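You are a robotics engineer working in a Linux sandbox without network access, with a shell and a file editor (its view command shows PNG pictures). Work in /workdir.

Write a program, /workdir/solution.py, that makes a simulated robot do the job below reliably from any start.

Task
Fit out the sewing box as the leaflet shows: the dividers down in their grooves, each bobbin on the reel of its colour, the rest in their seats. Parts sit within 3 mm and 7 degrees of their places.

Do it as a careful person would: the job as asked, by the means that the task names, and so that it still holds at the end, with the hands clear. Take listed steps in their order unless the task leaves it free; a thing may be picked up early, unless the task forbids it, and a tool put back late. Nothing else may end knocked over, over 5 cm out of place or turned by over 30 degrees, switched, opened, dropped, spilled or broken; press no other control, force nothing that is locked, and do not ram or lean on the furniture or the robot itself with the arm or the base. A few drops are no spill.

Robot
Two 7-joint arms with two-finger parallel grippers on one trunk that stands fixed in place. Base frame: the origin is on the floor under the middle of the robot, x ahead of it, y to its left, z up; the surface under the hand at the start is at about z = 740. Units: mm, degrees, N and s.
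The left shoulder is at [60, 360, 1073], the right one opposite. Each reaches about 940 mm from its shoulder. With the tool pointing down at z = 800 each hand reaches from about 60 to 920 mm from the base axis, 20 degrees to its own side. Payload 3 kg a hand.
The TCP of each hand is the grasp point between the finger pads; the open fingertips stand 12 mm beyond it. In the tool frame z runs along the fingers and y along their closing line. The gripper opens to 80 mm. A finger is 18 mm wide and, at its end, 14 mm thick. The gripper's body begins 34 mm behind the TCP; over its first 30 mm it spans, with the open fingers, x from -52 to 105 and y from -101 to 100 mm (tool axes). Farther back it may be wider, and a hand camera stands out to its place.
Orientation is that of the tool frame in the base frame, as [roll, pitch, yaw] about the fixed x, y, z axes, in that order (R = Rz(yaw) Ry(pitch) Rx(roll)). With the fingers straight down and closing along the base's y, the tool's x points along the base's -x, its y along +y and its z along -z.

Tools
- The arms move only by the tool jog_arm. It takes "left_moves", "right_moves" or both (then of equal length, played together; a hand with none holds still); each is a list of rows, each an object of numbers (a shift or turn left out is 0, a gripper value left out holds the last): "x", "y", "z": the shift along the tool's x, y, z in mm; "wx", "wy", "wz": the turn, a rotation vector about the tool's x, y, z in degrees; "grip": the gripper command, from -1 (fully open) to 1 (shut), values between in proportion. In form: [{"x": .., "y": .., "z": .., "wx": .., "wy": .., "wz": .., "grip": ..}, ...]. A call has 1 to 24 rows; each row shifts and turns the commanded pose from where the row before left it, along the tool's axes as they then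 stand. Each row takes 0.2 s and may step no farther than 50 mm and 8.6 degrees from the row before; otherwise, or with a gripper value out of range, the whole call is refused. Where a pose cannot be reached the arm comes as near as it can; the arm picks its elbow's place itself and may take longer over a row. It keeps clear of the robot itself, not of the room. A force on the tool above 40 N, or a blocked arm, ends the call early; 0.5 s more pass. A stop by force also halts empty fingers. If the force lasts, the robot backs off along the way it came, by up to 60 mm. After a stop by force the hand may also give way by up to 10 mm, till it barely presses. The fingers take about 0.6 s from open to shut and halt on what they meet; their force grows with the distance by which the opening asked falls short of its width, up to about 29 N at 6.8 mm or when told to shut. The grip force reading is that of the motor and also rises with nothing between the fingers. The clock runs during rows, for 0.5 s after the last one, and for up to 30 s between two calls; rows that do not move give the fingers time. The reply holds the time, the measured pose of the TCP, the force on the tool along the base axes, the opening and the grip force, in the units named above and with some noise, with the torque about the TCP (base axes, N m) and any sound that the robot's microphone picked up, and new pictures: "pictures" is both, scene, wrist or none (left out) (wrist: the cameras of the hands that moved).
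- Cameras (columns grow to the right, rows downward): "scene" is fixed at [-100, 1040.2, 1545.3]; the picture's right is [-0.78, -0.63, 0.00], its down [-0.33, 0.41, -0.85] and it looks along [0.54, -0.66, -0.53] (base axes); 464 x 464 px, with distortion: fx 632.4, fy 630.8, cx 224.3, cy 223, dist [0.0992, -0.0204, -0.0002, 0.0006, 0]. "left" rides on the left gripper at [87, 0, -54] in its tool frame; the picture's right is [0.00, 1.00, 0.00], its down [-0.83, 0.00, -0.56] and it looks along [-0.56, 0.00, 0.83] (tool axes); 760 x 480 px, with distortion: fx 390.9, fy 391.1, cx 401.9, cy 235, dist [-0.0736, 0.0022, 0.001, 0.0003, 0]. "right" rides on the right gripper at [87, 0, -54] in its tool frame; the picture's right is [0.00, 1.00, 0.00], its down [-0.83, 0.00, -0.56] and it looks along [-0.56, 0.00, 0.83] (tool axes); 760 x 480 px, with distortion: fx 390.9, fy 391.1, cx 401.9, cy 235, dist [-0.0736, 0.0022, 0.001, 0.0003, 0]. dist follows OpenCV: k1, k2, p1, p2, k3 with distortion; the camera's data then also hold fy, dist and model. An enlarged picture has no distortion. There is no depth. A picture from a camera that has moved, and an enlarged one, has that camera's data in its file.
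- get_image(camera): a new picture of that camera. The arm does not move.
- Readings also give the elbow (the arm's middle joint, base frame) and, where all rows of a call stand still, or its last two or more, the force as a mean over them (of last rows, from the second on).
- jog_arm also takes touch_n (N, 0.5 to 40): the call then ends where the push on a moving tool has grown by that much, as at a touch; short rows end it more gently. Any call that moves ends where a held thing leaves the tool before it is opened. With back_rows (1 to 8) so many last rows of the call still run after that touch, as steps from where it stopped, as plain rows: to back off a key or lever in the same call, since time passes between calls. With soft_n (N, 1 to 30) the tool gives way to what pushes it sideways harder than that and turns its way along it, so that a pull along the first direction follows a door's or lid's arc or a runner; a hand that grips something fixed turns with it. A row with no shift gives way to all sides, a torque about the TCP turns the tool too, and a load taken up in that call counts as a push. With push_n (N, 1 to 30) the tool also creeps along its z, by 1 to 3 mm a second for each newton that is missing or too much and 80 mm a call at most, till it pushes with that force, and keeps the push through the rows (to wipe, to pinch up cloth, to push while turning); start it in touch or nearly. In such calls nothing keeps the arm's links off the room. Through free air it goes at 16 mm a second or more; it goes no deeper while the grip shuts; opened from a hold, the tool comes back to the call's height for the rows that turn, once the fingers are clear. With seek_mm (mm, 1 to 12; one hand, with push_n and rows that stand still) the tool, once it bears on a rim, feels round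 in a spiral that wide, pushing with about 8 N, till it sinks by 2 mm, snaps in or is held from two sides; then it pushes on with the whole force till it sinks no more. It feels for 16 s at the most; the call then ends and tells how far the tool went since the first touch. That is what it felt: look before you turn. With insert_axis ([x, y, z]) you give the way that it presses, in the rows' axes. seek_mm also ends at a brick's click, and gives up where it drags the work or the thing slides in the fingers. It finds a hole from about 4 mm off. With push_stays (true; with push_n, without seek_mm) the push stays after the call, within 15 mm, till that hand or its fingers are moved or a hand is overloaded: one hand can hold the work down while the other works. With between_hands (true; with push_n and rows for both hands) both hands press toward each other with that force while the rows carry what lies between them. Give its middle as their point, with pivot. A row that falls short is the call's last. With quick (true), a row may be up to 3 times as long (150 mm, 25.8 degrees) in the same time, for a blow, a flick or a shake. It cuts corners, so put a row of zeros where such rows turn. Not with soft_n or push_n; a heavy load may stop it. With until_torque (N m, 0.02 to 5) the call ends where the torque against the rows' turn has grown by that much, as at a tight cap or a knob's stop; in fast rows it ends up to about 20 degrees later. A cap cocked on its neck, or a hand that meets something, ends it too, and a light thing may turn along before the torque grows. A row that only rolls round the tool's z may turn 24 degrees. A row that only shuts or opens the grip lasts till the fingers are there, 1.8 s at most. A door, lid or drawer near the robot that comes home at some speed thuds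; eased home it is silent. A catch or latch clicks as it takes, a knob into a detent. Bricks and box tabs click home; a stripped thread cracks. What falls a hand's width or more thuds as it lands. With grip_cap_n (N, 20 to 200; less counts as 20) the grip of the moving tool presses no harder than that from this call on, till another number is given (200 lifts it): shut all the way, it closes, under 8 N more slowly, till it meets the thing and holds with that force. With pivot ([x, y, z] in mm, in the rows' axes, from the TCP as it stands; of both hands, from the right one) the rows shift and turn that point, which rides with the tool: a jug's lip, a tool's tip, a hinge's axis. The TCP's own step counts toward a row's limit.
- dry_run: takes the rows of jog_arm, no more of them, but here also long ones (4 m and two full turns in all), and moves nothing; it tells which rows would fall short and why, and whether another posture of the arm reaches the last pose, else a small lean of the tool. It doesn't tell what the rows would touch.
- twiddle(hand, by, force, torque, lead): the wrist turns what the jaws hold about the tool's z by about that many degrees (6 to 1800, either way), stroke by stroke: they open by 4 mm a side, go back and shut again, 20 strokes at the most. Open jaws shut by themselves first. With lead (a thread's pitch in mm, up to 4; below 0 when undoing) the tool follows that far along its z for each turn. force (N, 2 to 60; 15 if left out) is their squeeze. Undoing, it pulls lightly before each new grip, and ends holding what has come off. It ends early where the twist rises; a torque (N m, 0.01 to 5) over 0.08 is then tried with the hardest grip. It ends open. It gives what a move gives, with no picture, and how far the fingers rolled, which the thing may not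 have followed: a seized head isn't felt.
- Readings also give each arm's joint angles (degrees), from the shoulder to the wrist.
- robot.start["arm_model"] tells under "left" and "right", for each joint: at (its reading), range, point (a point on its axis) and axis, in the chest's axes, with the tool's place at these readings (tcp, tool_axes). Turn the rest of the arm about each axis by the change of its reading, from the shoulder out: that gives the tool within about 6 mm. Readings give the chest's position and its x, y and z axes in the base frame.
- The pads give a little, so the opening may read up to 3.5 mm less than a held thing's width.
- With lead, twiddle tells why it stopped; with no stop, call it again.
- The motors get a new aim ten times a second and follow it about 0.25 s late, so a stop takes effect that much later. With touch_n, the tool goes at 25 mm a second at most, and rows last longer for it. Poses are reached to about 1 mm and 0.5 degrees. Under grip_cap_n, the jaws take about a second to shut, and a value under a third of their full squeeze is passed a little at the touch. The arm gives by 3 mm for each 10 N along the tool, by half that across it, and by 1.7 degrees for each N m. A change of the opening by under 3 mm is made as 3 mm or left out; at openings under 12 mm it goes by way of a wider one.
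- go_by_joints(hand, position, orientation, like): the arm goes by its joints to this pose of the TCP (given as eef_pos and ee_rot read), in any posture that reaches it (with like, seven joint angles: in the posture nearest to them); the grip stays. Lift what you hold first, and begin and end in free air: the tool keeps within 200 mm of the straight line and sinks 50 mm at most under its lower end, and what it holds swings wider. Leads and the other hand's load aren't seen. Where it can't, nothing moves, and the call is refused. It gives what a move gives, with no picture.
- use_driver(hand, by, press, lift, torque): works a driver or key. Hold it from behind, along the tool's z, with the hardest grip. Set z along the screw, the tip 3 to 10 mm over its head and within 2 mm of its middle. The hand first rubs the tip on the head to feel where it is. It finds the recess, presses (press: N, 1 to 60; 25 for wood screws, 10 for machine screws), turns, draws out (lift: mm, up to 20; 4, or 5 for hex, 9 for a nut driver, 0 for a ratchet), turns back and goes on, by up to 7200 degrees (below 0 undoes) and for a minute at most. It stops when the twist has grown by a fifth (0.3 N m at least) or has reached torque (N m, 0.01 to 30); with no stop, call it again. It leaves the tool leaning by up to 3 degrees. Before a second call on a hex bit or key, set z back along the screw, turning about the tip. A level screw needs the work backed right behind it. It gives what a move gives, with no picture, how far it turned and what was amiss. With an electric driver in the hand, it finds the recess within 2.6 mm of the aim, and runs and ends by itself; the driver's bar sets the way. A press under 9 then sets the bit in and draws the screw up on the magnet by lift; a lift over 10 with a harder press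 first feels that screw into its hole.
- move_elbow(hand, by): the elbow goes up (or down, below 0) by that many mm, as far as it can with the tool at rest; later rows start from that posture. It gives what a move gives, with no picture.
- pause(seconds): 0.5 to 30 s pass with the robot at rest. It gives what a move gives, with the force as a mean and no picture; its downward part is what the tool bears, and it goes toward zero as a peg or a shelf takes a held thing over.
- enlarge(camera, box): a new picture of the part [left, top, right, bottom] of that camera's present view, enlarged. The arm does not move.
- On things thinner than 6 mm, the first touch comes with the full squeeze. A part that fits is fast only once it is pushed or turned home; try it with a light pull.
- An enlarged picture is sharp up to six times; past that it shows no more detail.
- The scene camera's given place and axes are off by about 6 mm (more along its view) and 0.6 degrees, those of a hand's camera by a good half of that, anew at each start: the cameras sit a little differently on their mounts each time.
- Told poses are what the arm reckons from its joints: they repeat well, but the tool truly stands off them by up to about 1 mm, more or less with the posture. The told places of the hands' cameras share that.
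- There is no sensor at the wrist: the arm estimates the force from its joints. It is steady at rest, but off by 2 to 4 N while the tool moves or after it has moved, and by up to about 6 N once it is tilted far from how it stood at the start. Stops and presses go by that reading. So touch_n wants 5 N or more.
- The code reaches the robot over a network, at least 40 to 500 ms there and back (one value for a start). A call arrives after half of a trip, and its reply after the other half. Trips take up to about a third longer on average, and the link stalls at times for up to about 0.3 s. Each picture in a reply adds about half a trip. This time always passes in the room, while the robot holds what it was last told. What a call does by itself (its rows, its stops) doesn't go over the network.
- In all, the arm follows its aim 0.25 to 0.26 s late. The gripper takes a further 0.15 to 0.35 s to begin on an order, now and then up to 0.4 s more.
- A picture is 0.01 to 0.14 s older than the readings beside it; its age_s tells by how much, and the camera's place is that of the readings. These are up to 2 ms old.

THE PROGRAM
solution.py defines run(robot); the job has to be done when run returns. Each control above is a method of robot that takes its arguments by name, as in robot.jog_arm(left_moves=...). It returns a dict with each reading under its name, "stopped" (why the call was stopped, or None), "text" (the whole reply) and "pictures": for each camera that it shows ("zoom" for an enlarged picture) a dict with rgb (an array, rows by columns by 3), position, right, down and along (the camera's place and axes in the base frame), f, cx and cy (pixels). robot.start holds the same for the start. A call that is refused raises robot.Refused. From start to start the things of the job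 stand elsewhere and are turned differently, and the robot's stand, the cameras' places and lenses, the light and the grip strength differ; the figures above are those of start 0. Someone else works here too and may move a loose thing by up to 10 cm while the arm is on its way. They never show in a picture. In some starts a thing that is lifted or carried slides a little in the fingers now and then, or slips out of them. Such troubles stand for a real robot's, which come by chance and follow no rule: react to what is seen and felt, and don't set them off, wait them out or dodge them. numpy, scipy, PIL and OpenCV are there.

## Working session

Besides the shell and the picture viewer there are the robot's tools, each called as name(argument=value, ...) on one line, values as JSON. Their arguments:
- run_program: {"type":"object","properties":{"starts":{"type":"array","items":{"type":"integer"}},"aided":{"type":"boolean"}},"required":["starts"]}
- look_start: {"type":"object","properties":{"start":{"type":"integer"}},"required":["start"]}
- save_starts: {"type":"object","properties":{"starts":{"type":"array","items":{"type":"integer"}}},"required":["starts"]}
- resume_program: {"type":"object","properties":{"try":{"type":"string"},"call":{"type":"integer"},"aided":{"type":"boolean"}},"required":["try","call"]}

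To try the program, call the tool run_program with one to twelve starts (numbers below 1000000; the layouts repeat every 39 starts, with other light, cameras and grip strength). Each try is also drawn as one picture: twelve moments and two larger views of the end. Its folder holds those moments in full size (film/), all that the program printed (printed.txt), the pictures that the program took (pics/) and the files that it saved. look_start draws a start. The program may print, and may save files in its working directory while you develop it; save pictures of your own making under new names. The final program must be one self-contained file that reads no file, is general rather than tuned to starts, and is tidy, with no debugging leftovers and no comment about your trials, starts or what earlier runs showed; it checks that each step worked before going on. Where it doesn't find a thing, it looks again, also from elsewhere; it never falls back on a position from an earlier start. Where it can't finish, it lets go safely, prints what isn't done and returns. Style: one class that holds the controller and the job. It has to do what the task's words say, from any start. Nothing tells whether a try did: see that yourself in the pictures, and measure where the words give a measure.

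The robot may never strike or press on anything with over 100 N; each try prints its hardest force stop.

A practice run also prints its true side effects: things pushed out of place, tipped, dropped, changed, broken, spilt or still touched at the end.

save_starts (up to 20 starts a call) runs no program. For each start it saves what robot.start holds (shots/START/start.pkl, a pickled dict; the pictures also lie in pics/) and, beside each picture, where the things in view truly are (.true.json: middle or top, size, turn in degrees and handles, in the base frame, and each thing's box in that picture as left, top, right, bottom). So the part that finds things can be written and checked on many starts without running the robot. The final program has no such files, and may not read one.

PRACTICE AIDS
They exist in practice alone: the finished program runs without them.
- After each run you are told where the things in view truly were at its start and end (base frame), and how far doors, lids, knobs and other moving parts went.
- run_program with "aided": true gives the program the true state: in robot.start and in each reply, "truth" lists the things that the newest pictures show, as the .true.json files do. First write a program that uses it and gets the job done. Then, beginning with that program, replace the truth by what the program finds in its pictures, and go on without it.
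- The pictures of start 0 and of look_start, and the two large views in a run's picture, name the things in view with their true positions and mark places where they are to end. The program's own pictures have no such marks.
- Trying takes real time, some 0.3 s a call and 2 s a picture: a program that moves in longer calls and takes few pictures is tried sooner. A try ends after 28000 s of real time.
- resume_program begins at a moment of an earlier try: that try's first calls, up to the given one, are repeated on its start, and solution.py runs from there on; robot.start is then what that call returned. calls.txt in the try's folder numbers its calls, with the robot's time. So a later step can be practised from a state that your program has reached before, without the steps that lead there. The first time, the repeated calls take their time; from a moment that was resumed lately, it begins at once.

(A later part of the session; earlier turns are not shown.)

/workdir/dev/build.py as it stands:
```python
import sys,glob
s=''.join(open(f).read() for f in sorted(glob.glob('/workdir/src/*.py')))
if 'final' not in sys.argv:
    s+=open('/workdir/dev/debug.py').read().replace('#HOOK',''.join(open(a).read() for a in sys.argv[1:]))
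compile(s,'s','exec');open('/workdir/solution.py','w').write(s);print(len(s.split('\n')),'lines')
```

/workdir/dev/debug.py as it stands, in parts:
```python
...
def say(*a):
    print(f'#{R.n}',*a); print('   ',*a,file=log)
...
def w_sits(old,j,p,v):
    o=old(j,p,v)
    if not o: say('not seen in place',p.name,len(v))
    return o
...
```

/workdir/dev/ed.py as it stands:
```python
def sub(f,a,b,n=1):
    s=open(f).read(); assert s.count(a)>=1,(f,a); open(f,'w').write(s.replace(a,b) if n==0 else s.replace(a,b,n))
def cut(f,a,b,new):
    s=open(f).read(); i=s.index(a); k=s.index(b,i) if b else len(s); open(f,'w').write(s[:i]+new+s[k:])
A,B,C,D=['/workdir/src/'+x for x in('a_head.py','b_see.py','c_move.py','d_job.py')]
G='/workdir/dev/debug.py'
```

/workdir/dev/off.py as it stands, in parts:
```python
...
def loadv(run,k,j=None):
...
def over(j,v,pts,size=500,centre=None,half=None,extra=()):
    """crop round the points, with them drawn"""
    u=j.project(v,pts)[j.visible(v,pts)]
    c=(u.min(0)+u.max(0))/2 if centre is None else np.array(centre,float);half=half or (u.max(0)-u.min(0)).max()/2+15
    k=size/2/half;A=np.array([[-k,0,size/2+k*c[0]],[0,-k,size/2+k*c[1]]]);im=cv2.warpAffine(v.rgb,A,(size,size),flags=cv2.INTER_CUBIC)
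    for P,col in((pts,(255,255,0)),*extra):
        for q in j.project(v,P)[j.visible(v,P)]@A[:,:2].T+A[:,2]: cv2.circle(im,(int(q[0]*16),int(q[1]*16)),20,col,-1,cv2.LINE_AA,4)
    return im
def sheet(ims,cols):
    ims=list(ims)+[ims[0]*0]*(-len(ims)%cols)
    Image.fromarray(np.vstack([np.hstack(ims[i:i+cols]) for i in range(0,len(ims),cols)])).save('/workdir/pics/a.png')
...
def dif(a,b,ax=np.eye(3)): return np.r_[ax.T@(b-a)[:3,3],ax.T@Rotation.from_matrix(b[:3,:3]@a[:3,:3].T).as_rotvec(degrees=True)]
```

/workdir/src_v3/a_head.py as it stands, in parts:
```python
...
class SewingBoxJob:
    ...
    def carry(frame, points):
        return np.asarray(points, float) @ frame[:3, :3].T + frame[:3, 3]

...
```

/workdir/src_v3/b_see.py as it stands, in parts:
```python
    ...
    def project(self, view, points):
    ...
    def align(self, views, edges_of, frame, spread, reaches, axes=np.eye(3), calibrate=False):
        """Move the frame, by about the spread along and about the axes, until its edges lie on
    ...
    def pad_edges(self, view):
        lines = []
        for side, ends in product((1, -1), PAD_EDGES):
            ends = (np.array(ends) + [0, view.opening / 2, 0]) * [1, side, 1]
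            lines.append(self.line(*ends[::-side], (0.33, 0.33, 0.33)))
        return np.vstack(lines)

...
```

```bash
cd /workdir && sed -n 1,140p runs/022_start12/log.txt | cut -c1-260
```

```text
#1 t3.0 r n12  p[399.2, -419.9, 1050.1] r[-180.0, 0.0, -180.0] F[1.9, 1.6, 2.2] T[-0.06, 0.24, -0.11] w80.0  
#2 t5.2 l n8  p[466.3, 150.5, 1061.5] r[-179.9, -13.9, 179.9] F[1.7, 1.1, -0.1] T[0.06, 0.3, 0.18] w80.0  
#3 t8.9 l n15  p[486.3, 450.6, 1060.5] r[-179.9, -13.9, 179.9] F[1.0, -0.5, -0.4] T[0.07, 0.07, 0.11] w80.0  
#4 t11.7 l n11  p[651.5, 450.3, 1043.1] r[-179.8, -4.2, 179.9] F[1.5, 0.0, -0.8] T[0.17, 0.14, 0.12] w80.0  
#5 t15.4 l n15  p[651.3, 150.4, 1043.4] r[179.9, -3.9, -180.0] F[0.0, -0.1, -0.3] T[0.07, 0.06, -0.01] w80.0  
#6 t19.9 l n19  p[399.6, 519.7, 1049.4] r[179.9, -0.1, -179.8] F[0.7, -1.5, -0.1] T[0.33, 0.12, 0.01] w80.0  
#7 t22.6 r n11  p[464.9, -280.4, 1060.6] r[-179.9, -13.9, 179.8] F[1.4, -0.2, 0.3] T[-0.16, 0.09, -0.02] w80.0  
#8 t25.9 r n13  p[464.5, -40.8, 1060.5] r[-179.9, -13.9, 179.8] F[2.9, 0.3, 2.7] T[0.0, 0.26, -0.21] w80.0  
#9 t28.9 r n12  p[651.1, -40.0, 1043.0] r[-180.0, -4.0, -179.8] F[1.1, 1.2, 0.4] T[-0.13, 0.11, -0.04] w80.0  
#10 t32.2 r n13  p[651.5, -280.3, 1042.8] r[-180.0, -4.0, -179.8] F[1.2, 2.0, 0.1] T[-0.23, 0.12, 0.01] w80.0  
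      align find_box [0.31 0.71 0.   0.   0.   0.75] 0.42
#11 t39.5 r n22  p[420.5, 206.9, 948.4] r[179.8, -4.1, -177.1] F[3.0, 0.2, 1.1] T[0.0, 0.29, -0.08] w80.0  
#12 t43.8 r n18  p[509.5, 140.3, 948.0] r[-180.0, -4.2, -77.3] F[0.6, 2.6, 0.3] T[-0.23, 0.05, 0.0] w80.0  
#13 t46.8 r n12  p[449.6, 153.1, 948.6] r[-179.9, -4.2, -127.2] F[0.5, 0.7, 0.3] T[-0.03, -0.14, -0.18] w80.0  
      align survey [-1.09  5.14  0.08  0.    0.   -0.06] 0.95
#14 t52.3 r n23  p[399.7, -419.9, 1049.5] r[180.0, 0.3, 179.9] F[1.6, 2.0, -0.7] T[-0.24, 0.23, -0.24] w80.0  
#15 t55.9 l n15  p[423.3, 239.6, 948.0] r[179.8, -4.0, 161.3] F[-0.8, 0.0, 0.4] T[0.03, -0.13, 0.07] w80.0  
#16 t59.9 l n17  p[462.0, 150.7, 948.7] r[180.0, -4.0, -113.5] F[-0.2, 0.5, -1.1] T[-0.01, 0.11, 0.03] w80.0  
#17 t65.4 l n24  p[515.2, 284.5, 948.8] r[179.7, -4.2, 71.5] F[0.3, -0.5, -0.7] T[0.09, -0.12, 0.04] w80.0  
#18 t66.6 l n3  p[515.2, 284.3, 948.8] r[179.7, -4.2, 71.5] F[0.4, -0.6, -0.8] T[0.1, -0.11, 0.04] w80.0  
      align survey [ 0.31 -0.18 -0.18  0.    0.   -0.02] 0.94
    survey [492.03 215.67 739.89   0.     0.   176.17] []
===== long divider 18
#19 t92.0 l n20  p[487.2, 445.1, 889.8] r[180.0, 0.0, -178.6] F[1.2, -0.8, 0.6] T[0.13, 0.07, 0.24] w60.1  
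      align pinpoint [1.   0.15 0.   0.   0.   0.8 ] 0.98
      take long divider left [563.5  447.68 770.     2.3    0.     0.  ] 18.0
#20 t95.1 l n9  p[563.2, 447.7, 815.6] r[179.8, 0.1, -177.5] F[0.4, 0.0, 0.0] T[0.08, 0.07, 0.14] w17.6  
#21 t98.5 l n14 {'touch_n': 8} p[563.8, 447.5, 770.6] r[179.8, 0.1, -177.5] F[0.8, 0.3, 0.2] T[-0.04, 0.09, 0.18] w17.6  
#22 t99.7 l n1  p[563.9, 448.0, 770.7] r[180.0, -0.1, -177.5] F[0.3, 0.3, -0.7] T[-0.05, -0.02, 0.11] w3.2  
#23 t100.7 l n2  p[563.9, 447.8, 815.1] r[-180.0, -0.1, -177.6] F[1.3, 0.6, -0.3] T[-0.03, 0.24, 0.26] w3.2  
#24 t101.6 l n2  p[563.6, 448.0, 854.1] r[-180.0, -0.1, -177.5] F[0.7, 0.5, -0.3] T[-0.1, 0.04, 0.12] w3.2  
#25 t103.0 l n4  p[527.4, 330.8, 854.5] r[179.9, 0.0, 179.1] F[0.9, 0.5, 0.1] T[-0.04, 0.18, 0.04] w3.2  
    DROP long divider 0.89
#26 t104.2 l n3  p[499.9, 242.4, 854.8] r[179.8, 0.1, 177.1] F[1.5, 1.1, -0.6] T[0.06, 0.16, 0.11] w15.2  
#27 t105.2 l n1  p[499.8, 242.2, 854.9] r[-179.9, -0.1, 177.0] F[1.7, 1.1, -0.7] T[-0.06, 0.06, 0.07] w21.2  
#28 t106.5 l n4  p[500.3, 242.3, 924.9] r[-179.9, -0.1, 177.0] F[0.5, 0.3, -1.1] T[-0.05, -0.11, -0.12] w21.2  
#29 t110.7 l n15  p[465.6, 187.2, 995.0] r[179.9, -9.4, -125.2] F[0.8, 0.2, -1.5] T[0.06, 0.12, -0.06] w79.6  
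#30 t114.4 l n15  p[436.7, 255.9, 994.7] r[-179.8, -9.3, 164.7] F[0.2, -1.7, -1.0] T[0.39, -0.07, -0.01] w79.6  
#31 t118.1 l n15  p[490.7, 307.2, 994.7] r[-179.9, -9.1, 94.9] F[-0.1, -1.3, -0.9] T[0.05, 0.01, 0.08] w79.6  
      align find_fallen_divider [ -1.79  -0.85  -3.2  -26.05   0.57   0.39] 0.91
      align find_fallen_divider [-1.5  -2.65  0.91 -8.46  0.11  0.09] 0.79
      align find_fallen_divider [ -1.68  -9.36   3.86 -26.62   0.37   0.46] 0.91
      align find_fallen_divider [ 0.   -0.42 -0.63 -4.96 -0.1  -0.1 ] 0.79
      align find_fallen_divider [  1.37  -6.56   2.47 -16.15  -0.52  -0.43] 0.91
      align find_fallen_divider [-1.43 -1.17 -0.59 -8.37 -0.12 -0.11] 0.79
      align find_fallen_divider [ -0.12  -9.03   3.5  -24.72   0.34   0.84] 0.91
      align find_fallen_divider [-0.04  1.85 -0.11 -0.93 -0.09 -0.1 ] 0.79
      align find_fallen_divider [ 1.19 -2.46  0.46 -8.67  0.76  0.08] 0.91
      align find_fallen_divider [ -0.06  -4.12   0.32 -15.45   0.1    0.5 ] 0.82
    found long divider [514. 324. 749.] tilt 129 true [514.0, 322.0, 742.0] 90
    drag
#32 t136.0 l n24  p[513.3, 324.0, 832.0] r[-180.0, -0.1, -110.1] F[-0.4, 0.0, -0.1] T[-0.04, -0.1, 0.23] w0.0  
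#33 t137.1 l n2  p[513.7, 324.2, 792.9] r[-180.0, -0.1, -110.1] F[0.4, -0.8, 0.2] T[0.09, 0.09, 0.16] w0.0  
#34 t142.3 l n23 {'touch_n': 7} p[514.4, 323.9, 759.0] r[-180.0, -0.1, -110.1] F[0.4, -0.3, 0.6] T[0.03, -0.18, 0.2] w0.0  
#35 t143.7 l n4 {'push_n': 7} p[528.5, 328.1, 756.2] r[-180.0, 0.0, -110.1] F[-4.0, -0.8, 6.2] T[-0.22, -0.13, 0.0] w0.0  
#36 t144.8 l n3  p[528.7, 328.0, 803.6] r[-180.0, -0.1, -110.1] F[-0.2, -0.1, 0.0] T[0.04, -0.05, 0.16] w0.0  
#37 t147.8 l n12  p[490.4, 262.7, 995.1] r[180.0, -9.4, -114.4] F[0.1, 0.1, -0.9] T[0.07, 0.0, -0.09] w79.6  
#38 t151.5 l n15  p[448.7, 325.2, 995.5] r[179.7, -9.3, 175.6] F[0.7, 0.2, -0.8] T[0.09, -0.04, 0.2] w79.6  
#39 t155.2 l n15  p[492.9, 385.7, 994.8] r[-180.0, -9.6, 105.6] F[-0.5, -1.0, -0.8] T[0.08, -0.06, 0.06] w79.6  
      align find_fallen_divider [  0.55  -3.05   0.02 -10.73  -0.32  -0.15] 0.69
      align find_fallen_divider [ 0.02 -2.05  0.51 -6.7  -0.14  0.12] 0.73
      align find_fallen_divider [-0.68  1.49 -2.06 30.88  0.2   0.02] 0.83
      align find_fallen_divider [ 0.01  1.58 -0.2   8.06  0.13 -0.13] 0.87
      align find_fallen_divider [  0.5   -2.03   0.41 -12.36  -0.1   -0.09] 0.7
      align find_fallen_divider [-0.   -1.05 -0.35 -7.19  0.1  -0.22] 0.75
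      align find_fallen_divider [-0.89 -4.7   2.25 -6.37 -0.79 -1.48] 0.7
      align find_fallen_divider [  0.06  -1.52  -0.38 -10.01   0.1    0.18] 0.77
      align find_fallen_divider [  0.93  -2.26   0.59 -11.35  -0.39  -0.24] 0.66
      align find_fallen_divider [ -0.01  -1.63  -0.47 -11.96   0.19   0.35] 0.76
    found long divider [521. 324. 743.] tilt 107 true [520.0, 324.0, 742.0] 90
    drag
#40 t171.8 l n24  p[520.3, 324.4, 809.3] r[-179.9, -0.4, -110.0] F[-0.9, 0.4, 0.6] T[-0.01, -0.12, 0.2] w0.0  
#41 t172.8 l n2  p[519.4, 323.3, 785.4] r[180.0, 0.1, -110.1] F[1.1, -0.3, -0.4] T[0.05, 0.14, 0.03] w0.0  
#42 t177.9 l n23 {'touch_n': 7} p[520.3, 324.3, 756.1] r[180.0, 0.1, -110.1] F[0.2, 0.1, 0.1] T[-0.02, -0.09, 0.16] w0.0 row 23 (left hand): touch 
#43 t179.1 l n4 {'push_n': 7} p[525.4, 324.6, 756.3] r[180.0, 0.0, -110.1] F[0.4, -0.4, 0.3] T[-0.1, 0.1, 0.02] w9.9 row 3 (left hand): the force on the tool passed its limit at 40 N (the readings are from after the stop); the commanded pose is now the measure
      ! row 3 (left hand): the force on the tool passed its limit at 40 N (the readings are from after the stop); the commanded pose is now the measured one []
#44 t180.3 l n3  p[524.8, 324.5, 805.9] r[180.0, 0.0, -110.0] F[0.8, 0.4, -1.9] T[-0.04, 0.11, 0.14] w0.0  
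#45 t183.3 l n12  p[497.6, 263.0, 994.6] r[-179.8, -9.4, -114.5] F[0.8, -0.6, -0.2] T[0.03, -0.04, 0.08] w80.0  
#46 t186.9 l n15  p[455.3, 325.2, 994.8] r[179.9, -9.1, 175.7] F[0.2, -0.7, -0.9] T[0.02, 0.01, 0.2] w80.0  
#47 t190.6 l n15  p[499.7, 385.3, 994.7] r[-179.7, -9.4, 105.5] F[0.9, -1.5, -1.4] T[0.15, 0.02, -0.09] w80.0  
      align find_fallen_divider [  0.5   -2.1   -0.65 -22.28  -0.2   -0.79] 0.7
      align find_fallen_divider [-0.07 -2.2   0.43 -8.2  -0.1   0.24] 0.71
      align find_fallen_divider [-1.05  0.96 -1.29 19.89  0.21 -0.32] 0.82
      align find_fallen_divider [ 0.03  2.19 -0.16 10.82  0.04  0.39] 0.83
      align find_fallen_divider [ 0.34 -1.33  0.42 -9.64 -0.4  -0.15] 0.69
      align find_fallen_divider [  0.    -0.91  -0.48 -10.95   0.11   0.19] 0.76
      align find_fallen_divider [ -1.03 -11.38   5.74 -24.41  -0.58  -1.15] 0.7
      align find_fallen_divider [-0.06 -1.8  -0.12 -9.22  0.06  0.09] 0.75
      align find_fallen_divider [ 0.71 -2.12  0.77 -9.4  -0.54 -0.58] 0.69
      align find_fallen_divider [ -0.01  -1.03  -0.41 -11.22   0.1    0.17] 0.75
    found long divider [524. 324. 741.] tilt 80 true [524.0, 324.0, 742.0] 90
    drag
#48 t205.3 l n24  p[524.4, 323.6, 809.3] r[179.9, 0.1, -110.0] F[0.4, -1.3, 0.4] T[0.31, -0.04, 0.1] w0.0  
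#49 t206.2 l n2  p[524.6, 323.8, 785.8] r[179.9, 0.1, -110.1] F[0.7, -0.5, -0.2] T[-0.03, 0.07, 0.05] w0.0  
#50 t211.3 l n23 {'touch_n': 7} p[524.1, 323.9, 756.3] r[179.9, 0.0, -110.1] F[-0.7, -0.4, 2.2] T[0.18, -0.12, 0.23] w0.0 row 22 (left hand): touch 
#51 t212.7 l n4 {'push_n': 7} p[535.6, 327.0, 756.5] r[179.9, 0.0, -110.0] F[0.2, -0.5, 0.5] T[0.02, -0.08, -0.01] w9.8 row 4 (left hand): the force on the tool passed its limit at 40 N (the readings are from after the stop); the commanded pose is now the meas
      ! row 4 (left hand): the force on the tool passed its limit at 40 N (the readings are from after the stop); the commanded pose is now the measured one []
#52 t213.9 l n3  p[535.1, 327.2, 805.9] r[179.9, 0.0, -110.0] F[0.7, 0.2, -0.7] T[-0.04, 0.06, 0.03] w0.0  
#53 t216.9 l n12  p[500.0, 263.5, 995.1] r[-179.8, -9.1, -114.5] F[1.0, 0.7, -1.5] T[-0.04, 0.08, 0.01] w80.0  
#54 t220.6 l n15  p[458.5, 324.9, 994.4] r[179.8, -9.5, 175.6] F[2.4, -0.9, -0.3] T[0.27, 0.14, 0.06] w80.0  
#55 t224.2 l n15  p[502.8, 385.6, 994.1] r[-179.9, -9.3, 105.6] F[-0.9, 0.1, -0.8] T[0.08, -0.05, 0.09] w80.0  
      align find_fallen_divider [ 1.26  3.66  0.07 16.65 -0.35 -0.13] 0.82
      align find_fallen_divider [ 0.01  3.08  0.1  14.73  0.01 -0.04] 0.83
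      align find_fallen_divider [ 1.25  2.09 -0.51 12.44 -0.34 -0.12] 0.82
      align find_fallen_divider [ 0.01  3.04  0.11 10.21 -0.06  0.45] 0.83
      align find_fallen_divider [ 1.28  0.08 -0.84 -9.78 -0.46 -0.71] 0.73
      align find_fallen_divider [ 0.08 -0.83 -0.37 -6.92  0.04  0.04] 0.8
      align find_fallen_divider [ 1.28  2.3   0.25  2.4  -0.58 -1.25] 0.75
      align find_fallen_divider [ 0.13  0.02 -0.59 -8.11  0.05  0.04] 0.79
      align find_fallen_divider [ 1.28  0.08 -0.84 -9.78 -0.46 -0.71] 0.73
      align find_fallen_divider [ 0.08 -0.83 -0.37 -6.92  0.04  0.04] 0.8
    found long divider [531. 327. 743.] tilt 101 true [531.0, 327.0, 742.0] 90
    drag
#56 t237.7 l n24  p[531.6, 326.3, 785.1] r[179.9, -0.1, -120.2] F[-0.6, -0.4, -0.7] T[0.15, 0.0, 0.1] w0.0  
#57 t238.5 l n1  p[531.7, 326.4, 786.0] r[179.9, -0.1, -120.1] F[-0.3, -0.8, -1.0] T[0.25, 0.01, 0.08] w0.0  
#58 t243.5 l n23 {'touch_n': 7} p[531.7, 326.5, 756.4] r[179.9, -0.1, -120.2] F[-0.3, 0.1, 1.2] T[0.01, -0.08, 0.14] w0.0 row 22 (left hand): touch 
#59 t244.9 l n4 {'push_n': 7} p[546.4, 326.3, 756.2] r[179.9, 0.0, -120.1] F[-3.3, 0.4, 9.8] T[0.1, 0.07, -0.03] w0.0  
#60 t246.1 l n3  p[546.4, 326.4, 803.0] r[179.9, -0.1, -120.1] F[0.0, -0.5, -1.1] T[0.2, 0.05, 0.04] w0.0  
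#61 t249.1 l n12  p[507.3, 265.4, 995.2] r[-179.8, -9.1, -114.1] F[0.4, -0.2, 0.0] T[0.15, 0.09, 0.07] w80.0  
#62 t252.8 l n15  p[465.2, 327.5, 995.3] r[179.7, -9.2, 176.2] F[1.3, -0.8, 0.1] T[0.26, 0.09, 0.13] w80.0  
#63 t256.4 l n15  p[508.7, 388.2, 994.4] r[179.9, -9.2, 106.2] F[-1.5, -1.2, -0.2] T[0.03, -0.13, 0.17] w80.0  
      align find_fallen_divider [-0.52  3.39 -0.16 13.28 -0.47  0.49] 0.68
      align find_fallen_divider [-0.02  3.42  0.49 13.67 -0.08  0.11] 0.71
      align find_fallen_divider [-0.71 -0.78 -0.14 -9.52  0.52  0.65] 0.78
      align find_fallen_divider [-0.05  0.17 -0.03 -7.26  0.03  0.47] 0.83
      align find_fallen_divider [-0.62  0.16  1.53 -0.14  0.15  0.05] 0.81
      align find_fallen_divider [-0.02 -1.23  0.1  -9.4   0.04  0.44] 0.83
      align find_fallen_divider [  0.89  -0.77  -1.04 -11.24   0.03   0.52] 0.78
      align find_fallen_divider [-0.02 -0.8   0.08 -7.43  0.02  0.46] 0.83
      align find_fallen_divider [-0.62  0.16  1.53 -0.14  0.15  0.05] 0.81
      align find_fallen_divider [-0.02 -1.23  0.1  -9.4   0.04  0.44] 0.83
    found long divider [543. 326. 743.] tilt 79 true [543.0, 326.0, 742.0] 90
      take long divider left [ 655.72  319.55  753.   -183.44    0.      0.  ] 40.0
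#64 t268.3 l n21  p[654.6, 319.4, 797.9] r[179.8, -0.2, -3.3] F[0.2, 0.1, 0.4] T[0.07, 0.06, 0.16] w39.9  
#65 t271.7 l n14 {'touch_n': 8} p[655.3, 319.8, 753.9] r[179.8, -0.2, -3.3] F[0.1, 0.2, 1.2] T[0.12, -0.01, 0.08] w39.9  
#66 t272.9 l n1  p[655.4, 319.8, 753.9] r[-179.8, 0.1, -3.3] F[0.2, 0.4, 0.3] T[0.07, -0.07, 0.04] w24.7  
#67 t273.8 l n2  p[655.6, 319.7, 798.8] r[-179.9, 0.1, -3.3] F[-0.1, 0.1, -1.3] T[0.05, -0.06, 0.13] w24.7  
    set_down
#68 t278.3 l n18  p[429.0, 88.5, 779.8] r[179.8, -0.1, 74.8] F[0.0, -0.4, 0.1] T[-0.11, -0.12, 0.08] w24.7  
#69 t283.0 l n23 {'touch_n': 7} p[429.3, 88.4, 753.4] r[179.8, 0.2, 74.8] F[0.2, 0.0, 0.7] T[0.07, -0.18, 0.19] w24.7 row 21 (left hand): touch 
```

```bash
cd /workdir && PYTHONPATH=dev python3 - <<'E'
from ed import *
sub(G,'''    o=old(j,p,v)
    if not o: say('not seen in place',p.name,len(v))''','''    o=old(j,p,v);print('      sits',p.name,o,len(v),file=log)
    if not o: say('not seen in place',p.name,len(v))''')
E
python3 dev/build.py
```

```text
1409 lines
```

run_program(starts=[2], aided=true)

```text
start 2: the program ran to its end; ended at 1736 s after 524 calls; force stops 0; side effects: none; picture: runs/023_start2/film.png
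truly, at the start (base frame, mm): sewing box middle [633.0, 130.0, 774.0], turned -90.0 degrees; long divider middle [615.0, 448.0, 759.0], turned 16.0 degrees; short divider middle [625.0, 413.0, 759.0], turned 16.0 degrees; short divider middle [635.0, 379.0, 759.0], turned 16.0 degrees; red cotton reel middle [386.0, -160.0, 760.0], turned 78.0 degrees; red bobbin middle [786.0, -42.0, 746.0], turned -124.0 degrees; yellow cotton reel middle [842.0, -93.0, 760.0], turned 47.0 degrees; yellow bobbin middle [671.0, -314.0, 746.0], turned 83.0 degrees; green cotton reel middle [708.0, -81.0, 760.0], turned -68.0 degrees; green bobbin middle [785.0, -260.0, 746.0], turned 161.0 degrees; blue cotton reel middle [562.0, -220.0, 760.0], turned 102.0 degrees; blue bobbin middle [890.0, -165.0, 746.0], turned 167.0 degrees; purple cotton reel middle [666.0, -250.0, 760.0], turned -72.0 degrees; purple bobbin middle [769.0, 173.0, 746.0], turned -151.0 degrees; needle tube middle [651.0, -138.0, 772.0], turned -83.0 degrees; round tape measure middle [444.0, 78.0, 750.0], turned -26.0 degrees
truly, at the end (base frame, mm): sewing box middle [632.0, 134.0, 774.0], turned -90.0 degrees; long divider middle [469.0, 153.0, 742.0], turned -76.0 degrees; red cotton reel middle [386.0, -160.0, 760.0], turned 78.0 degrees; red bobbin middle [786.0, -42.0, 746.0], turned -124.0 degrees; yellow cotton reel middle [842.0, -93.0, 760.0], turned 47.0 degrees; yellow bobbin middle [671.0, -314.0, 746.0], turned 83.0 degrees; green cotton reel middle [708.0, -81.0, 760.0], turned -68.0 degrees; green bobbin middle [785.0, -260.0, 746.0], turned 161.0 degrees; blue cotton reel middle [562.0, -220.0, 760.0], turned 102.0 degrees; blue bobbin middle [890.0, -165.0, 746.0], turned 167.0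 degrees; purple cotton reel middle [666.0, -250.0, 760.0], turned -72.0 degrees; purple bobbin middle [769.0, 173.0, 746.0], turned -151.0 degrees; needle tube middle [651.0, -138.0, 772.0], turned -83.0 degrees; round tape measure middle [444.0, 78.0, 750.0], turned -26.0 degrees; tomato pincushion middle [547.0, -140.0, 762.0], turned -118.0 degrees; steel thimble middle [694.0, -199.0, 752.0], turned 91.0 degrees
0 insert failed
#176 hold unsure long divider
#181 insert failed
#184 hold unsure long divider
#187 insert failed
#187 set_down
#194 found long divider [496. 163. 742.] tilt 100 true [496.0, 161.0, 742.0] 90
#198 set_down
#206 found long divider [459. 219. 744.] tilt 102 true [459.0, 218.0, 742.0] 90
#206 pass_over
#225 hold unsure long divider
#228 hold unsure long divider
#234 insert failed
#237 hold unsure long divider
#246 insert failed
#249 hold unsure long divider
#253 insert failed
#256 hold unsure long divider
#261 insert failed
#264 hold unsure long divider
#268 insert failed
#268 set_down
#275 found long divider [470. 154. 741.] tilt 78 true [469.0, 153.0, 742.0] 90
#275 pass_over
#292 hold unsure long divider
#295 hold unsure long divider
#299 insert failed
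#302 hold unsure long divider
#305 insert failed
#308 hold unsure long divider
#311 insert failed
#314 hold unsure long divider
#321 insert failed
#324 hold unsure long divider
#327 insert failed
#327 set_down
#334 found long divider [469. 155. 742.] tilt 78 true [469.0, 153.0, 742.0] 90
#334 pass_over
#351 hold unsure long divider
#354 hold unsure long divider
#357 insert failed
#360 hold unsure long divider
#364 insert failed
#367 hold unsure long divider
#371 insert failed
#374 hold unsure long divider
#378 insert failed
#381 hold unsure long divider
#384 insert failed
#384 set_down
#391 found long divider [469. 155. 742.] tilt 78 true [468.0, 154.0, 742.0] 90
#391 pass_over
#397   ! row 2 (right hand): the held thing left the tool; the commanded pose is now the measured one []
long divider: it slipped out of the fingers
#404 found long divider [471. 159. 741.] tilt 79 true [468.0, 157.0, 742.0] 90
#404 pass_over
#421 hold unsure long divider
#424 hold unsure long divider
#428 insert failed
#431 hold unsure long divider
#435 insert failed
#438 hold unsure long divider
#441 insert failed
#444 hold unsure long divider
#447 insert failed
#453 SLID long divider [ 0.6 -0.1  3.7] 0
#453 hold unsure long divider
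#457 insert failed
#457 set_down
#465 found long divider [471. 156. 742.] tilt 79 true [470.0, 155.0, 742.0] 90
#465 pass_over
#482 hold unsure long divider
#485 hold unsure long divider
#490 insert failed
#493 hold unsure long divider
#496 insert failed
#499 hold unsure long divider
#503 insert failed
#506 hold unsure long divider
#509 insert failed
#512 hold unsure long divider
#518 insert failed
#518 set_down
#522 long divider False 1654 s
not done: long divider
#524 end 1735.3 cpu 96
```

```bash
cd /workdir && grep -n -A48 '===== long' runs/023_start2/log.txt | cut -c1-210; head -12 runs/023_start2/printed.txt
```

```text
23:===== long divider 18
24-#19 t99.0 l n22  p[533.3, 425.8, 890.2] r[179.9, -0.3, -163.7] F[2.7, -0.6, 2.9] T[0.2, 0.34, -0.16] w60.0  
25-      align pinpoint [ 9.6  -0.94  0.    0.    0.    1.65] 1.0
26-#20 t100.6 l n2  p[544.0, 425.9, 890.3] r[179.9, -0.3, -161.9] F[1.3, 0.4, 1.2] T[-0.13, 0.12, -0.04] w60.0  
27-      align pinpoint [ 0.01 -0.17  0.    0.    0.   -0.02] 0.99
28-      take long divider left [614.53 449.16 770.    18.13   0.     0.  ] 18.0
29-#21 t104.1 l n9  p[614.5, 449.3, 815.4] r[179.9, -0.2, -161.9] F[2.6, -0.8, 1.9] T[0.1, 0.41, -0.07] w18.2  
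30-#22 t107.9 l n14 {'touch_n': 8} p[614.7, 449.4, 770.6] r[-179.8, 0.1, -161.9] F[0.4, 1.5, 0.3] T[-0.15, 0.08, -0.1] w18.2  
31-#23 t109.4 l n1  p[614.6, 449.5, 770.6] r[-179.8, 0.1, -162.0] F[0.3, 1.8, 0.3] T[-0.14, 0.09, -0.11] w3.5  
32-#24 t110.7 l n2  p[615.1, 448.9, 815.4] r[-179.8, 0.1, -161.9] F[1.5, 1.7, 0.1] T[0.03, 0.09, 0.06] w3.5  
33-#25 t115.4 l n19  p[633.5, 131.7, 848.1] r[-180.0, 0.3, 92.1] F[-0.7, 1.4, 1.3] T[-0.06, -0.09, -0.07] w3.5  
34-      true [-0.84 -0.52 -0.5 ] 0
35-      align check_held [ 0.    1.83 -0.    0.   -0.   -1.32] 0.35
36-      align check_held [ 0.    0.11 -0.    0.   -0.   -0.09] 0.41
37-      fit False [ 3.6   1.86 -0.01  0.   -0.   -1.41]
38-    hold unsure long divider
39-#26 t118.4 l n9  p[714.0, 134.7, 832.7] r[-180.0, -0.2, 91.6] F[-0.4, 0.0, -0.4] T[0.08, 0.05, -0.1] w3.5  
40-#27 t123.5 l n24 {'touch_n': 12} p[714.7, 134.7, 802.3] r[-180.0, -0.2, 91.6] F[0.0, 0.0, -0.6] T[0.2, 0.05, -0.07] w3.5 row 21 (left hand): touch 
41-      squared -0.4
42-#28 t126.4 l n10  p[631.9, 131.6, 847.3] r[-180.0, -0.2, 91.6] F[1.6, -0.5, 0.6] T[-0.05, 0.14, 0.05] w3.5  
43-      true [-0.66  0.1   0.1 ] 0
44-      align check_held [ 0.    1.87 -0.   -0.    0.   -1.39] 0.45
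45-      align check_held [ 0.    0.07  0.   -0.   -0.   -0.08] 0.45
46-      fit False [ 2.2   1.88  0.   -0.    0.   -1.47]
47-    hold unsure long divider
48-      align check_box [-1.8  -1.15  0.    0.    0.   -0.37] 0.67
49-#29 t128.0 l n2  p[629.2, 128.7, 805.3] r[179.9, 0.2, 90.2] F[1.9, 1.0, -0.8] T[-0.13, 0.18, -0.13] w3.5  
50-#30 t129.7 l n4  p[629.2, 128.7, 805.6] r[180.0, 0.1, 90.2] F[1.4, 1.4, -0.8] T[0.04, 0.14, -0.07] w3.5  
51-#31 t131.4 l n4  p[629.0, 128.6, 805.2] r[-179.9, 0.2, 89.7] F[1.1, 1.1, -0.5] T[-0.02, 0.11, 0.01] w3.5  
52-#32 t133.1 l n4  p[629.0, 128.6, 805.3] r[-180.0, 0.2, 89.7] F[1.4, 0.3, 0.7] T[-0.07, 0.16, -0.04] w3.5  
53-#33 t134.8 l n4  p[629.5, 128.6, 805.0] r[-180.0, 0.2, 89.7] F[2.4, 1.0, 1.0] T[-0.06, 0.09, -0.15] w3.5  
54-#34 t139.9 l n21  p[629.4, 128.0, 799.3] r[-179.9, 0.4, 90.2] F[2.4, -1.3, 3.3] T[-0.23, 0.24, -0.14] w3.5  
55-#35 t142.4 l n13 {'touch_n': 8} p[629.1, 127.7, 789.3] r[-180.0, 0.3, 90.1] F[2.1, 0.9, 2.7] T[0.0, 0.26, -0.2] w3.5 row 8 (left hand): touch 
56-      insert False from [ 0.01 -0.08 28.49 -0.01 -0.2  -0.22] to [ 0.93 -0.52 12.79 -0.01 -0.3   0.18]
57-    insert failed
58-#36 t145.4 l n10  p[551.2, 129.2, 831.7] r[-180.0, -0.2, 91.3] F[-0.4, -0.3, 1.9] T[0.11, -0.24, -0.14] w3.5  
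59-#37 t150.1 l n23 {'touch_n': 12} p[551.5, 129.4, 801.9] r[-180.0, -0.2, 91.3] F[-0.1, 0.5, -0.2] T[0.06, 0.03, -0.22] w3.5 row 19 (left hand): touch 
60-      squared -0.4
61-#38 t153.0 l n10  p[631.6, 130.6, 846.2] r[-180.0, -0.2, 91.3] F[-0.1, 0.4, -0.4] T[0.12, 0.05, 0.0] w3.5  
62-      true [-0.64 -0.6  -0.6 ] 0
63-      align check_held [ 0.    1.89  0.   -0.   -0.   -1.41] 0.43
64-      align check_held [-0.36  0.17  0.   -0.   -0.   -0.15] 0.45
65-      fit False [ 2.24  1.99  0.   -0.   -0.   -1.56]
66-    hold unsure long divider
67-      align check_box [-0.27  0.18  0.    0.    0.   -0.03] 0.71
68-#39 t154.6 l n2  p[628.9, 128.4, 804.6] r[179.8, -0.2, 89.9] F[1.7, -0.4, 0.2] T[0.11, 0.26, -0.16] w3.5  
69-#40 t159.7 l n21  p[629.2, 128.3, 799.0] r[179.8, 0.2, 89.9] F[1.9, -2.5, 2.9] T[0.04, 0.24, -0.1] w3.5  
70-#41 t162.2 l n13 {'touch_n': 8} p[628.9, 128.0, 788.4] r[179.8, 0.2, 89.9] F[1.1, 0.1, 1.5] T[0.06, 0.1, -0.16] w3.5 row 8 (left hand): touch 
71-      insert False from [ 0.17 -0.23 28.52  0.21  0.19  0.11] to [ 0.74 -0.25 12.3   0.19 -0.21  0.11]
#18 survey [633.27 131.86 740.3    0.     0.   -88.24] []
#25 hold unsure long divider
#28 hold unsure long divider
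#35 insert failed
#38 hold unsure long divider
#41 insert failed
#44 hold unsure long divider
#47 insert failed
#53 hold unsure long divider
#56 insert failed
#59 SLID long divider [-0.3 -0.   3.2] 0
#59 hold unsure long divider
```

```bash
cd /workdir && sed -n 11,22p runs/023_start2/log.txt | cut -c1-210; cat dev/off.py dev/m.py; grep -n 'align survey' runs/01[6-9]*/log.txt runs/02*/log.txt | cut -c1-120; python3 dev/m.py 023_start2 3 500 15 16 18 25 28 13
```

```text
      align find_box [ 1.06 -2.66  0.    0.    0.    0.04] 0.43
#11 t44.2 r n19  p[561.8, 134.2, 949.5] r[179.9, -4.2, 169.9] F[-0.9, -0.1, 1.0] T[-0.02, -0.34, -0.07] w80.0  
#12 t49.0 r n18  p[634.2, 49.5, 949.4] r[180.0, -4.2, -89.9] F[-1.5, -0.7, 0.6] T[-0.09, -0.19, -0.15] w80.0  
#13 t52.5 r n12  p[578.7, 74.7, 949.3] r[179.7, -4.2, -139.7] F[-0.6, -0.8, 0.1] T[0.25, -0.31, -0.26] w80.0  
      align survey [-0.82  7.67 -0.58  0.    0.    0.05] 0.96
#14 t58.2 r n22  p[399.6, -419.8, 1050.0] r[-179.9, 0.3, -179.8] F[-0.6, -0.3, 1.2] T[0.19, -0.04, -0.04] w80.0  
#15 t62.7 l n18  p[564.3, 158.8, 947.4] r[179.9, -4.2, 158.3] F[1.8, 0.5, 1.0] T[-0.02, 0.19, -0.18] w80.0  
#16 t67.3 l n17  p[598.6, 65.4, 947.9] r[179.9, -4.2, -117.0] F[1.1, 1.9, 1.0] T[-0.19, 0.17, -0.16] w80.0  
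#17 t73.2 l n24  p[660.7, 197.6, 947.7] r[179.8, -4.4, 68.0] F[-0.2, 0.8, 0.0] T[0.11, 0.08, -0.26] w80.0  
#18 t74.8 l n3  p[660.8, 197.3, 947.7] r[179.8, -4.4, 68.1] F[-0.5, 0.8, 0.0] T[0.02, 0.01, -0.33] w80.0  
      align survey [0.53 1.86 0.88 0.   0.   1.67] 0.82
    survey [633.27 131.86 740.3    0.     0.   -88.24] []
import sys,glob,pickle,time,numpy as np,cv2
np.set_printoptions(precision=2,suppress=True,linewidth=200)
src=''.join(open(f).read() for f in sorted(glob.glob('/workdir/src/*.py')))
S={};exec(compile(src,'core','exec'),S);globals().update({k:v for k,v in S.items() if not k.startswith('__')})
allt=pickle.load(open('/workdir/allt.pkl','rb'))
def job(s):
    return SewingBoxJob(SimpleNamespace(start=pickle.load(open(f'/workdir/shots/{s%39}/start.pkl','rb'))))
def view8(j,s,k):
    h,p,r=pickle.load(open(f'/workdir/runs/008_start{s}/p{k:02d}.pkl','rb'));j.read.update(r);return j.make_view(h,p)
PAL=np.array([(90,120,150),(220,220,210),(200,160,100),(90,50,30),(230,30,30),(240,120,190),(110,40,200),(40,160,255),(0,190,170),(40,170,40),(250,230,0)],np.uint8)
from PIL import Image, ImageDraw
def loadv(run,k,j=None):
    h,p,r,st=pickle.load(open(f'/workdir/runs/{run}/v{k:03d}.pkl','rb'));p['rgb']=cv2.imdecode(p['rgb'],1)
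    if j is None:
        j=job(0)
        for a in('aim','mount','told_mount','table_colour','box'): setattr(j,a,st[a])
        for q in j.parts: q.frame,q.done=st['parts'][q.name]
        j.P={q.name:q for q in j.parts}
        if st['held']: j.held=SimpleNamespace(part=j.P[st['held'][0]],grasp=st['held'][1])
        ss=sorted(glob.glob(f'/workdir/runs/{run}/s*.pkl'))
        ss=[s for s in ss if 'solution' not in s]
        if ss: _,j.table,j.room,j.clutter=pickle.load(open(ss[0],'rb'))
    j.read.update(r);v=j.make_view(h,p);v.rgb=p['rgb'];return j,v
def over(j,v,pts,size=500,centre=None,half=None,extra=()):
    """crop round the points, with them drawn"""
    u=j.project(v,pts)[j.visible(v,pts)]
    c=(u.min(0)+u.max(0))/2 if centre is None else np.array(centre,float);half=half or (u.max(0)-u.min(0)).max()/2+15
    k=size/2/half;A=np.array([[-k,0,size/2+k*c[0]],[0,-k,size/2+k*c[1]]]);im=cv2.warpAffine(v.rgb,A,(size,size),flags=cv2.INTER_CUBIC)
    for P,col in((pts,(255,255,0)),*extra):
        for q in j.project(v,P)[j.visible(v,P)]@A[:,:2].T+A[:,2]: cv2.circle(im,(int(q[0]*16),int(q[1]*16)),20,col,-1,cv2.LINE_AA,4)
    return im
def sheet(ims,cols):
    ims=list(ims)+[ims[0]*0]*(-len(ims)%cols)
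    Image.fromarray(np.vstack([np.hstack(ims[i:i+cols]) for i in range(0,len(ims),cols)])).save('/workdir/pics/a.png')
def epts(j,p,v,f): return j.carry(f,j.part_edges(p)(v,f,j.carry(np.linalg.inv(f),j.camera(v)[:3,3]))[:,:3])
def dif(a,b,ax=np.eye(3)): return np.r_[ax.T@(b-a)[:3,3],ax.T@Rotation.from_matrix(b[:3,:3]@a[:3,:3].T).as_rotvec(degrees=True)]
import sys,pickle,cv2,numpy as np
from PIL import Image, ImageDraw
d='/workdir/runs/'+sys.argv[1];cols=int(sys.argv[2]);w=int(sys.argv[3]);ks=sys.argv[4:];h=w*480//760
im=Image.new('RGB',(w*cols,h*((len(ks)+cols-1)//cols)))
for i,k in enumerate(ks):
    a=Image.fromarray(cv2.imdecode(pickle.load(open(f'{d}/v{int(k):03d}.pkl','rb'))[1]['rgb'],1)).rotate(180).resize((w,h),Image.LANCZOS)
    ImageDraw.Draw(a).text((3,3),k,fill=(255,255,0));im.paste(a,(w*(i%cols),h*(i//cols)))
im.save('/workdir/pics/a.png')
runs/016_start10/log.txt:15:      align survey [-1.59 -0.8  -0.07  0.    0.    0.15] 0.88
runs/016_start10/log.txt:21:      align survey [ 0.22  0.39 -0.15  0.    0.   -0.03] 0.89
runs/016_start11/log.txt:15:      align survey [3.52 5.51 0.17 0.   0.   0.03] 0.95
runs/016_start11/log.txt:22:      align survey [ 0.21 -0.92 -0.4   0.    0.    0.04] 0.96
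runs/016_start12/log.txt:15:      align survey [-0.71  5.23  0.06  0.    0.   -0.09] 0.95
runs/016_start12/log.txt:21:      align survey [-0.14 -0.39 -0.11  0.    0.   -0.01] 0.94
runs/016_start13/log.txt:15:      align survey [-4.76  1.53 -0.13  0.    0.   -0.01] 0.92
runs/016_start13/log.txt:21:      align survey [ 0.66 -0.67  0.21  0.    0.   -0.06] 0.95
runs/016_start15/log.txt:15:      align survey [-2.06 -3.55 -0.51  0.    0.    0.27] 0.94
runs/016_start15/log.txt:21:      align survey [-1.1   1.26  0.28  0.    0.    0.28] 0.94
runs/016_start16/log.txt:15:      align survey [ 4.15  1.06  0.22  0.    0.   -0.04] 0.94
runs/016_start16/log.txt:21:      align survey [-0.18 -0.27 -0.43  0.    0.    0.07] 0.93
runs/016_start17/log.txt:15:      align survey [-2.59 -5.78  0.13  0.    0.    0.28] 0.93
runs/016_start17/log.txt:21:      align survey [ 1.02  0.11 -0.53  0.    0.    0.11] 0.93
runs/016_start7/log.txt:15:      align survey [-3.37 -2.93 -0.15  0.    0.   -0.06] 0.92
runs/016_start7/log.txt:21:      align survey [-0.32  0.83  0.31  0.    0.    0.14] 0.91
runs/016_start8/log.txt:15:      align survey [ 2.7   1.44  0.01  0.    0.   -0.06] 0.96
runs/016_start8/log.txt:22:      align survey [-0.38 -0.17 -0.21  0.    0.    0.04] 0.95
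runs/016_start9/log.txt:15:      align survey [-0.5   3.56 -0.11  0.    0.    1.38] 0.95
runs/016_start9/log.txt:21:      align survey [ 0.05 -0.28  0.08  0.    0.    0.05] 0.92
runs/017_start2/log.txt:15:      align survey [-0.77  7.62 -0.65  0.    0.    0.05] 0.96
runs/017_start2/log.txt:21:      align survey [0.35 1.9  0.5  0.   0.   0.97] 0.84
runs/018_start7/log.txt:15:      align survey [-3.79 -2.92 -0.45  0.    0.   -0.03] 0.92
runs/018_start7/log.txt:21:      align survey [-0.04  0.72  0.61  0.    0.    0.05] 0.88
runs/019_start11/log.txt:15:      align survey [3.54 5.54 0.18 0.   0.   0.  ] 0.94
runs/019_start11/log.txt:22:      align survey [ 0.16 -1.01 -0.38  0.    0.    0.06] 0.96
runs/019_start18/log.txt:15:      align survey [-0.57  7.06  0.41  0.    0.    0.38] 0.92
runs/019_start18/log.txt:22:      align survey [ 0.17 -0.21 -0.64  0.    0.   -0.3 ] 0.92
runs/019_start4/log.txt:15:      align survey [ 4.6  -0.38 -0.05  0.    0.    0.34] 0.87
runs/019_start4/log.txt:21:      align survey [-0.69  0.48 -0.79  0.    0.   -0.6 ] 0.95
runs/019_start9/log.txt:15:      align survey [-0.65  3.71 -0.17  0.    0.    1.36] 0.95
runs/019_start9/log.txt:21:      align survey [ 0.1  -0.09  0.19  0.    0.    0.07] 0.92
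runs/020_start0/log.txt:15:      align survey [ 4.02  3.92 -0.19  0.    0.    0.01] 0.91
runs/020_start0/log.txt:21:      align survey [-0.28 -0.24 -0.09  0.    0.    0.06] 0.94
runs/021_start0/log.txt:15:      align survey [ 3.89  3.83 -0.1   0.    0.    0.02] 0.91
runs/021_start0/log.txt:21:      align survey [-0.17 -0.13 -0.12  0.    0.    0.05] 0.94
runs/022_start12/log.txt:15:      align survey [-1.09  5.14  0.08  0.    0.   -0.06] 0.95
runs/022_start12/log.txt:21:      align survey [ 0.31 -0.18 -0.18  0.    0.   -0.02] 0.94
runs/023_start2/log.txt:15:      align survey [-0.82  7.67 -0.58  0.    0.    0.05] 0.96
runs/023_start2/log.txt:21:      align survey [0.53 1.86 0.88 0.   0.   1.67] 0.82
```

View /workdir/pics/a.png

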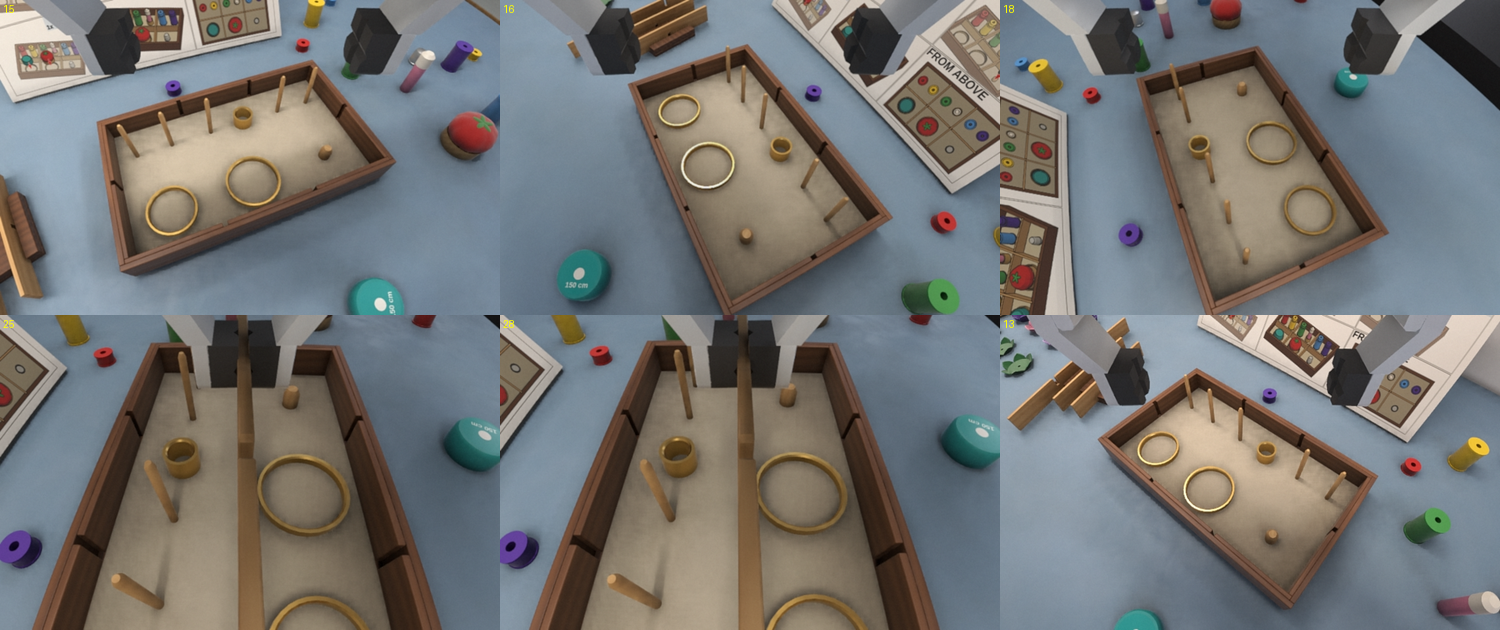

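```bash
cd /workdir && cat > dev/t13.py <<'E'
from off import *
run=sys.argv[1];ks=list(map(int,sys.argv[2:]))
j,v=loadv(run,ks[0]);vs=[v]+[loadv(run,k,j)[1] for k in ks[1:]]
h=v.hand
def pads(v): return j.carry(v.tool,j.pad_edges(v)[:,:3])
def show(v):
    w=SimpleNamespace(**{**vars(v),'opening':np.inf});u=j.project(w,pads(v));out=[]
    for s in(slice(0,len(u)//2),slice(len(u)//2,None)): out.append(over(j,w,pads(v)[s],330,half=70))
    return out
ims=show(vs[0])
b,met=j.align(vs,j.box_edges,j.box,(10,10,.3,0,0,3),(12,8,5,3,2),calibrate=True)
print(dif(j.box,b),met,dif(j.told_mount[h],j.mount[h]))
ims+=show(vs[0])
for v in vs[1:]: ims+=show(v)
sheet(ims,4)
E
cd dev && python3 t13.py 023_start2 15 16 18
```

```text
[0.53 1.86 0.88 0.   0.   1.67] 0.8226950354609929 [-2.72 -0.28  5.73 -0.18 -0.04 -1.73]
```

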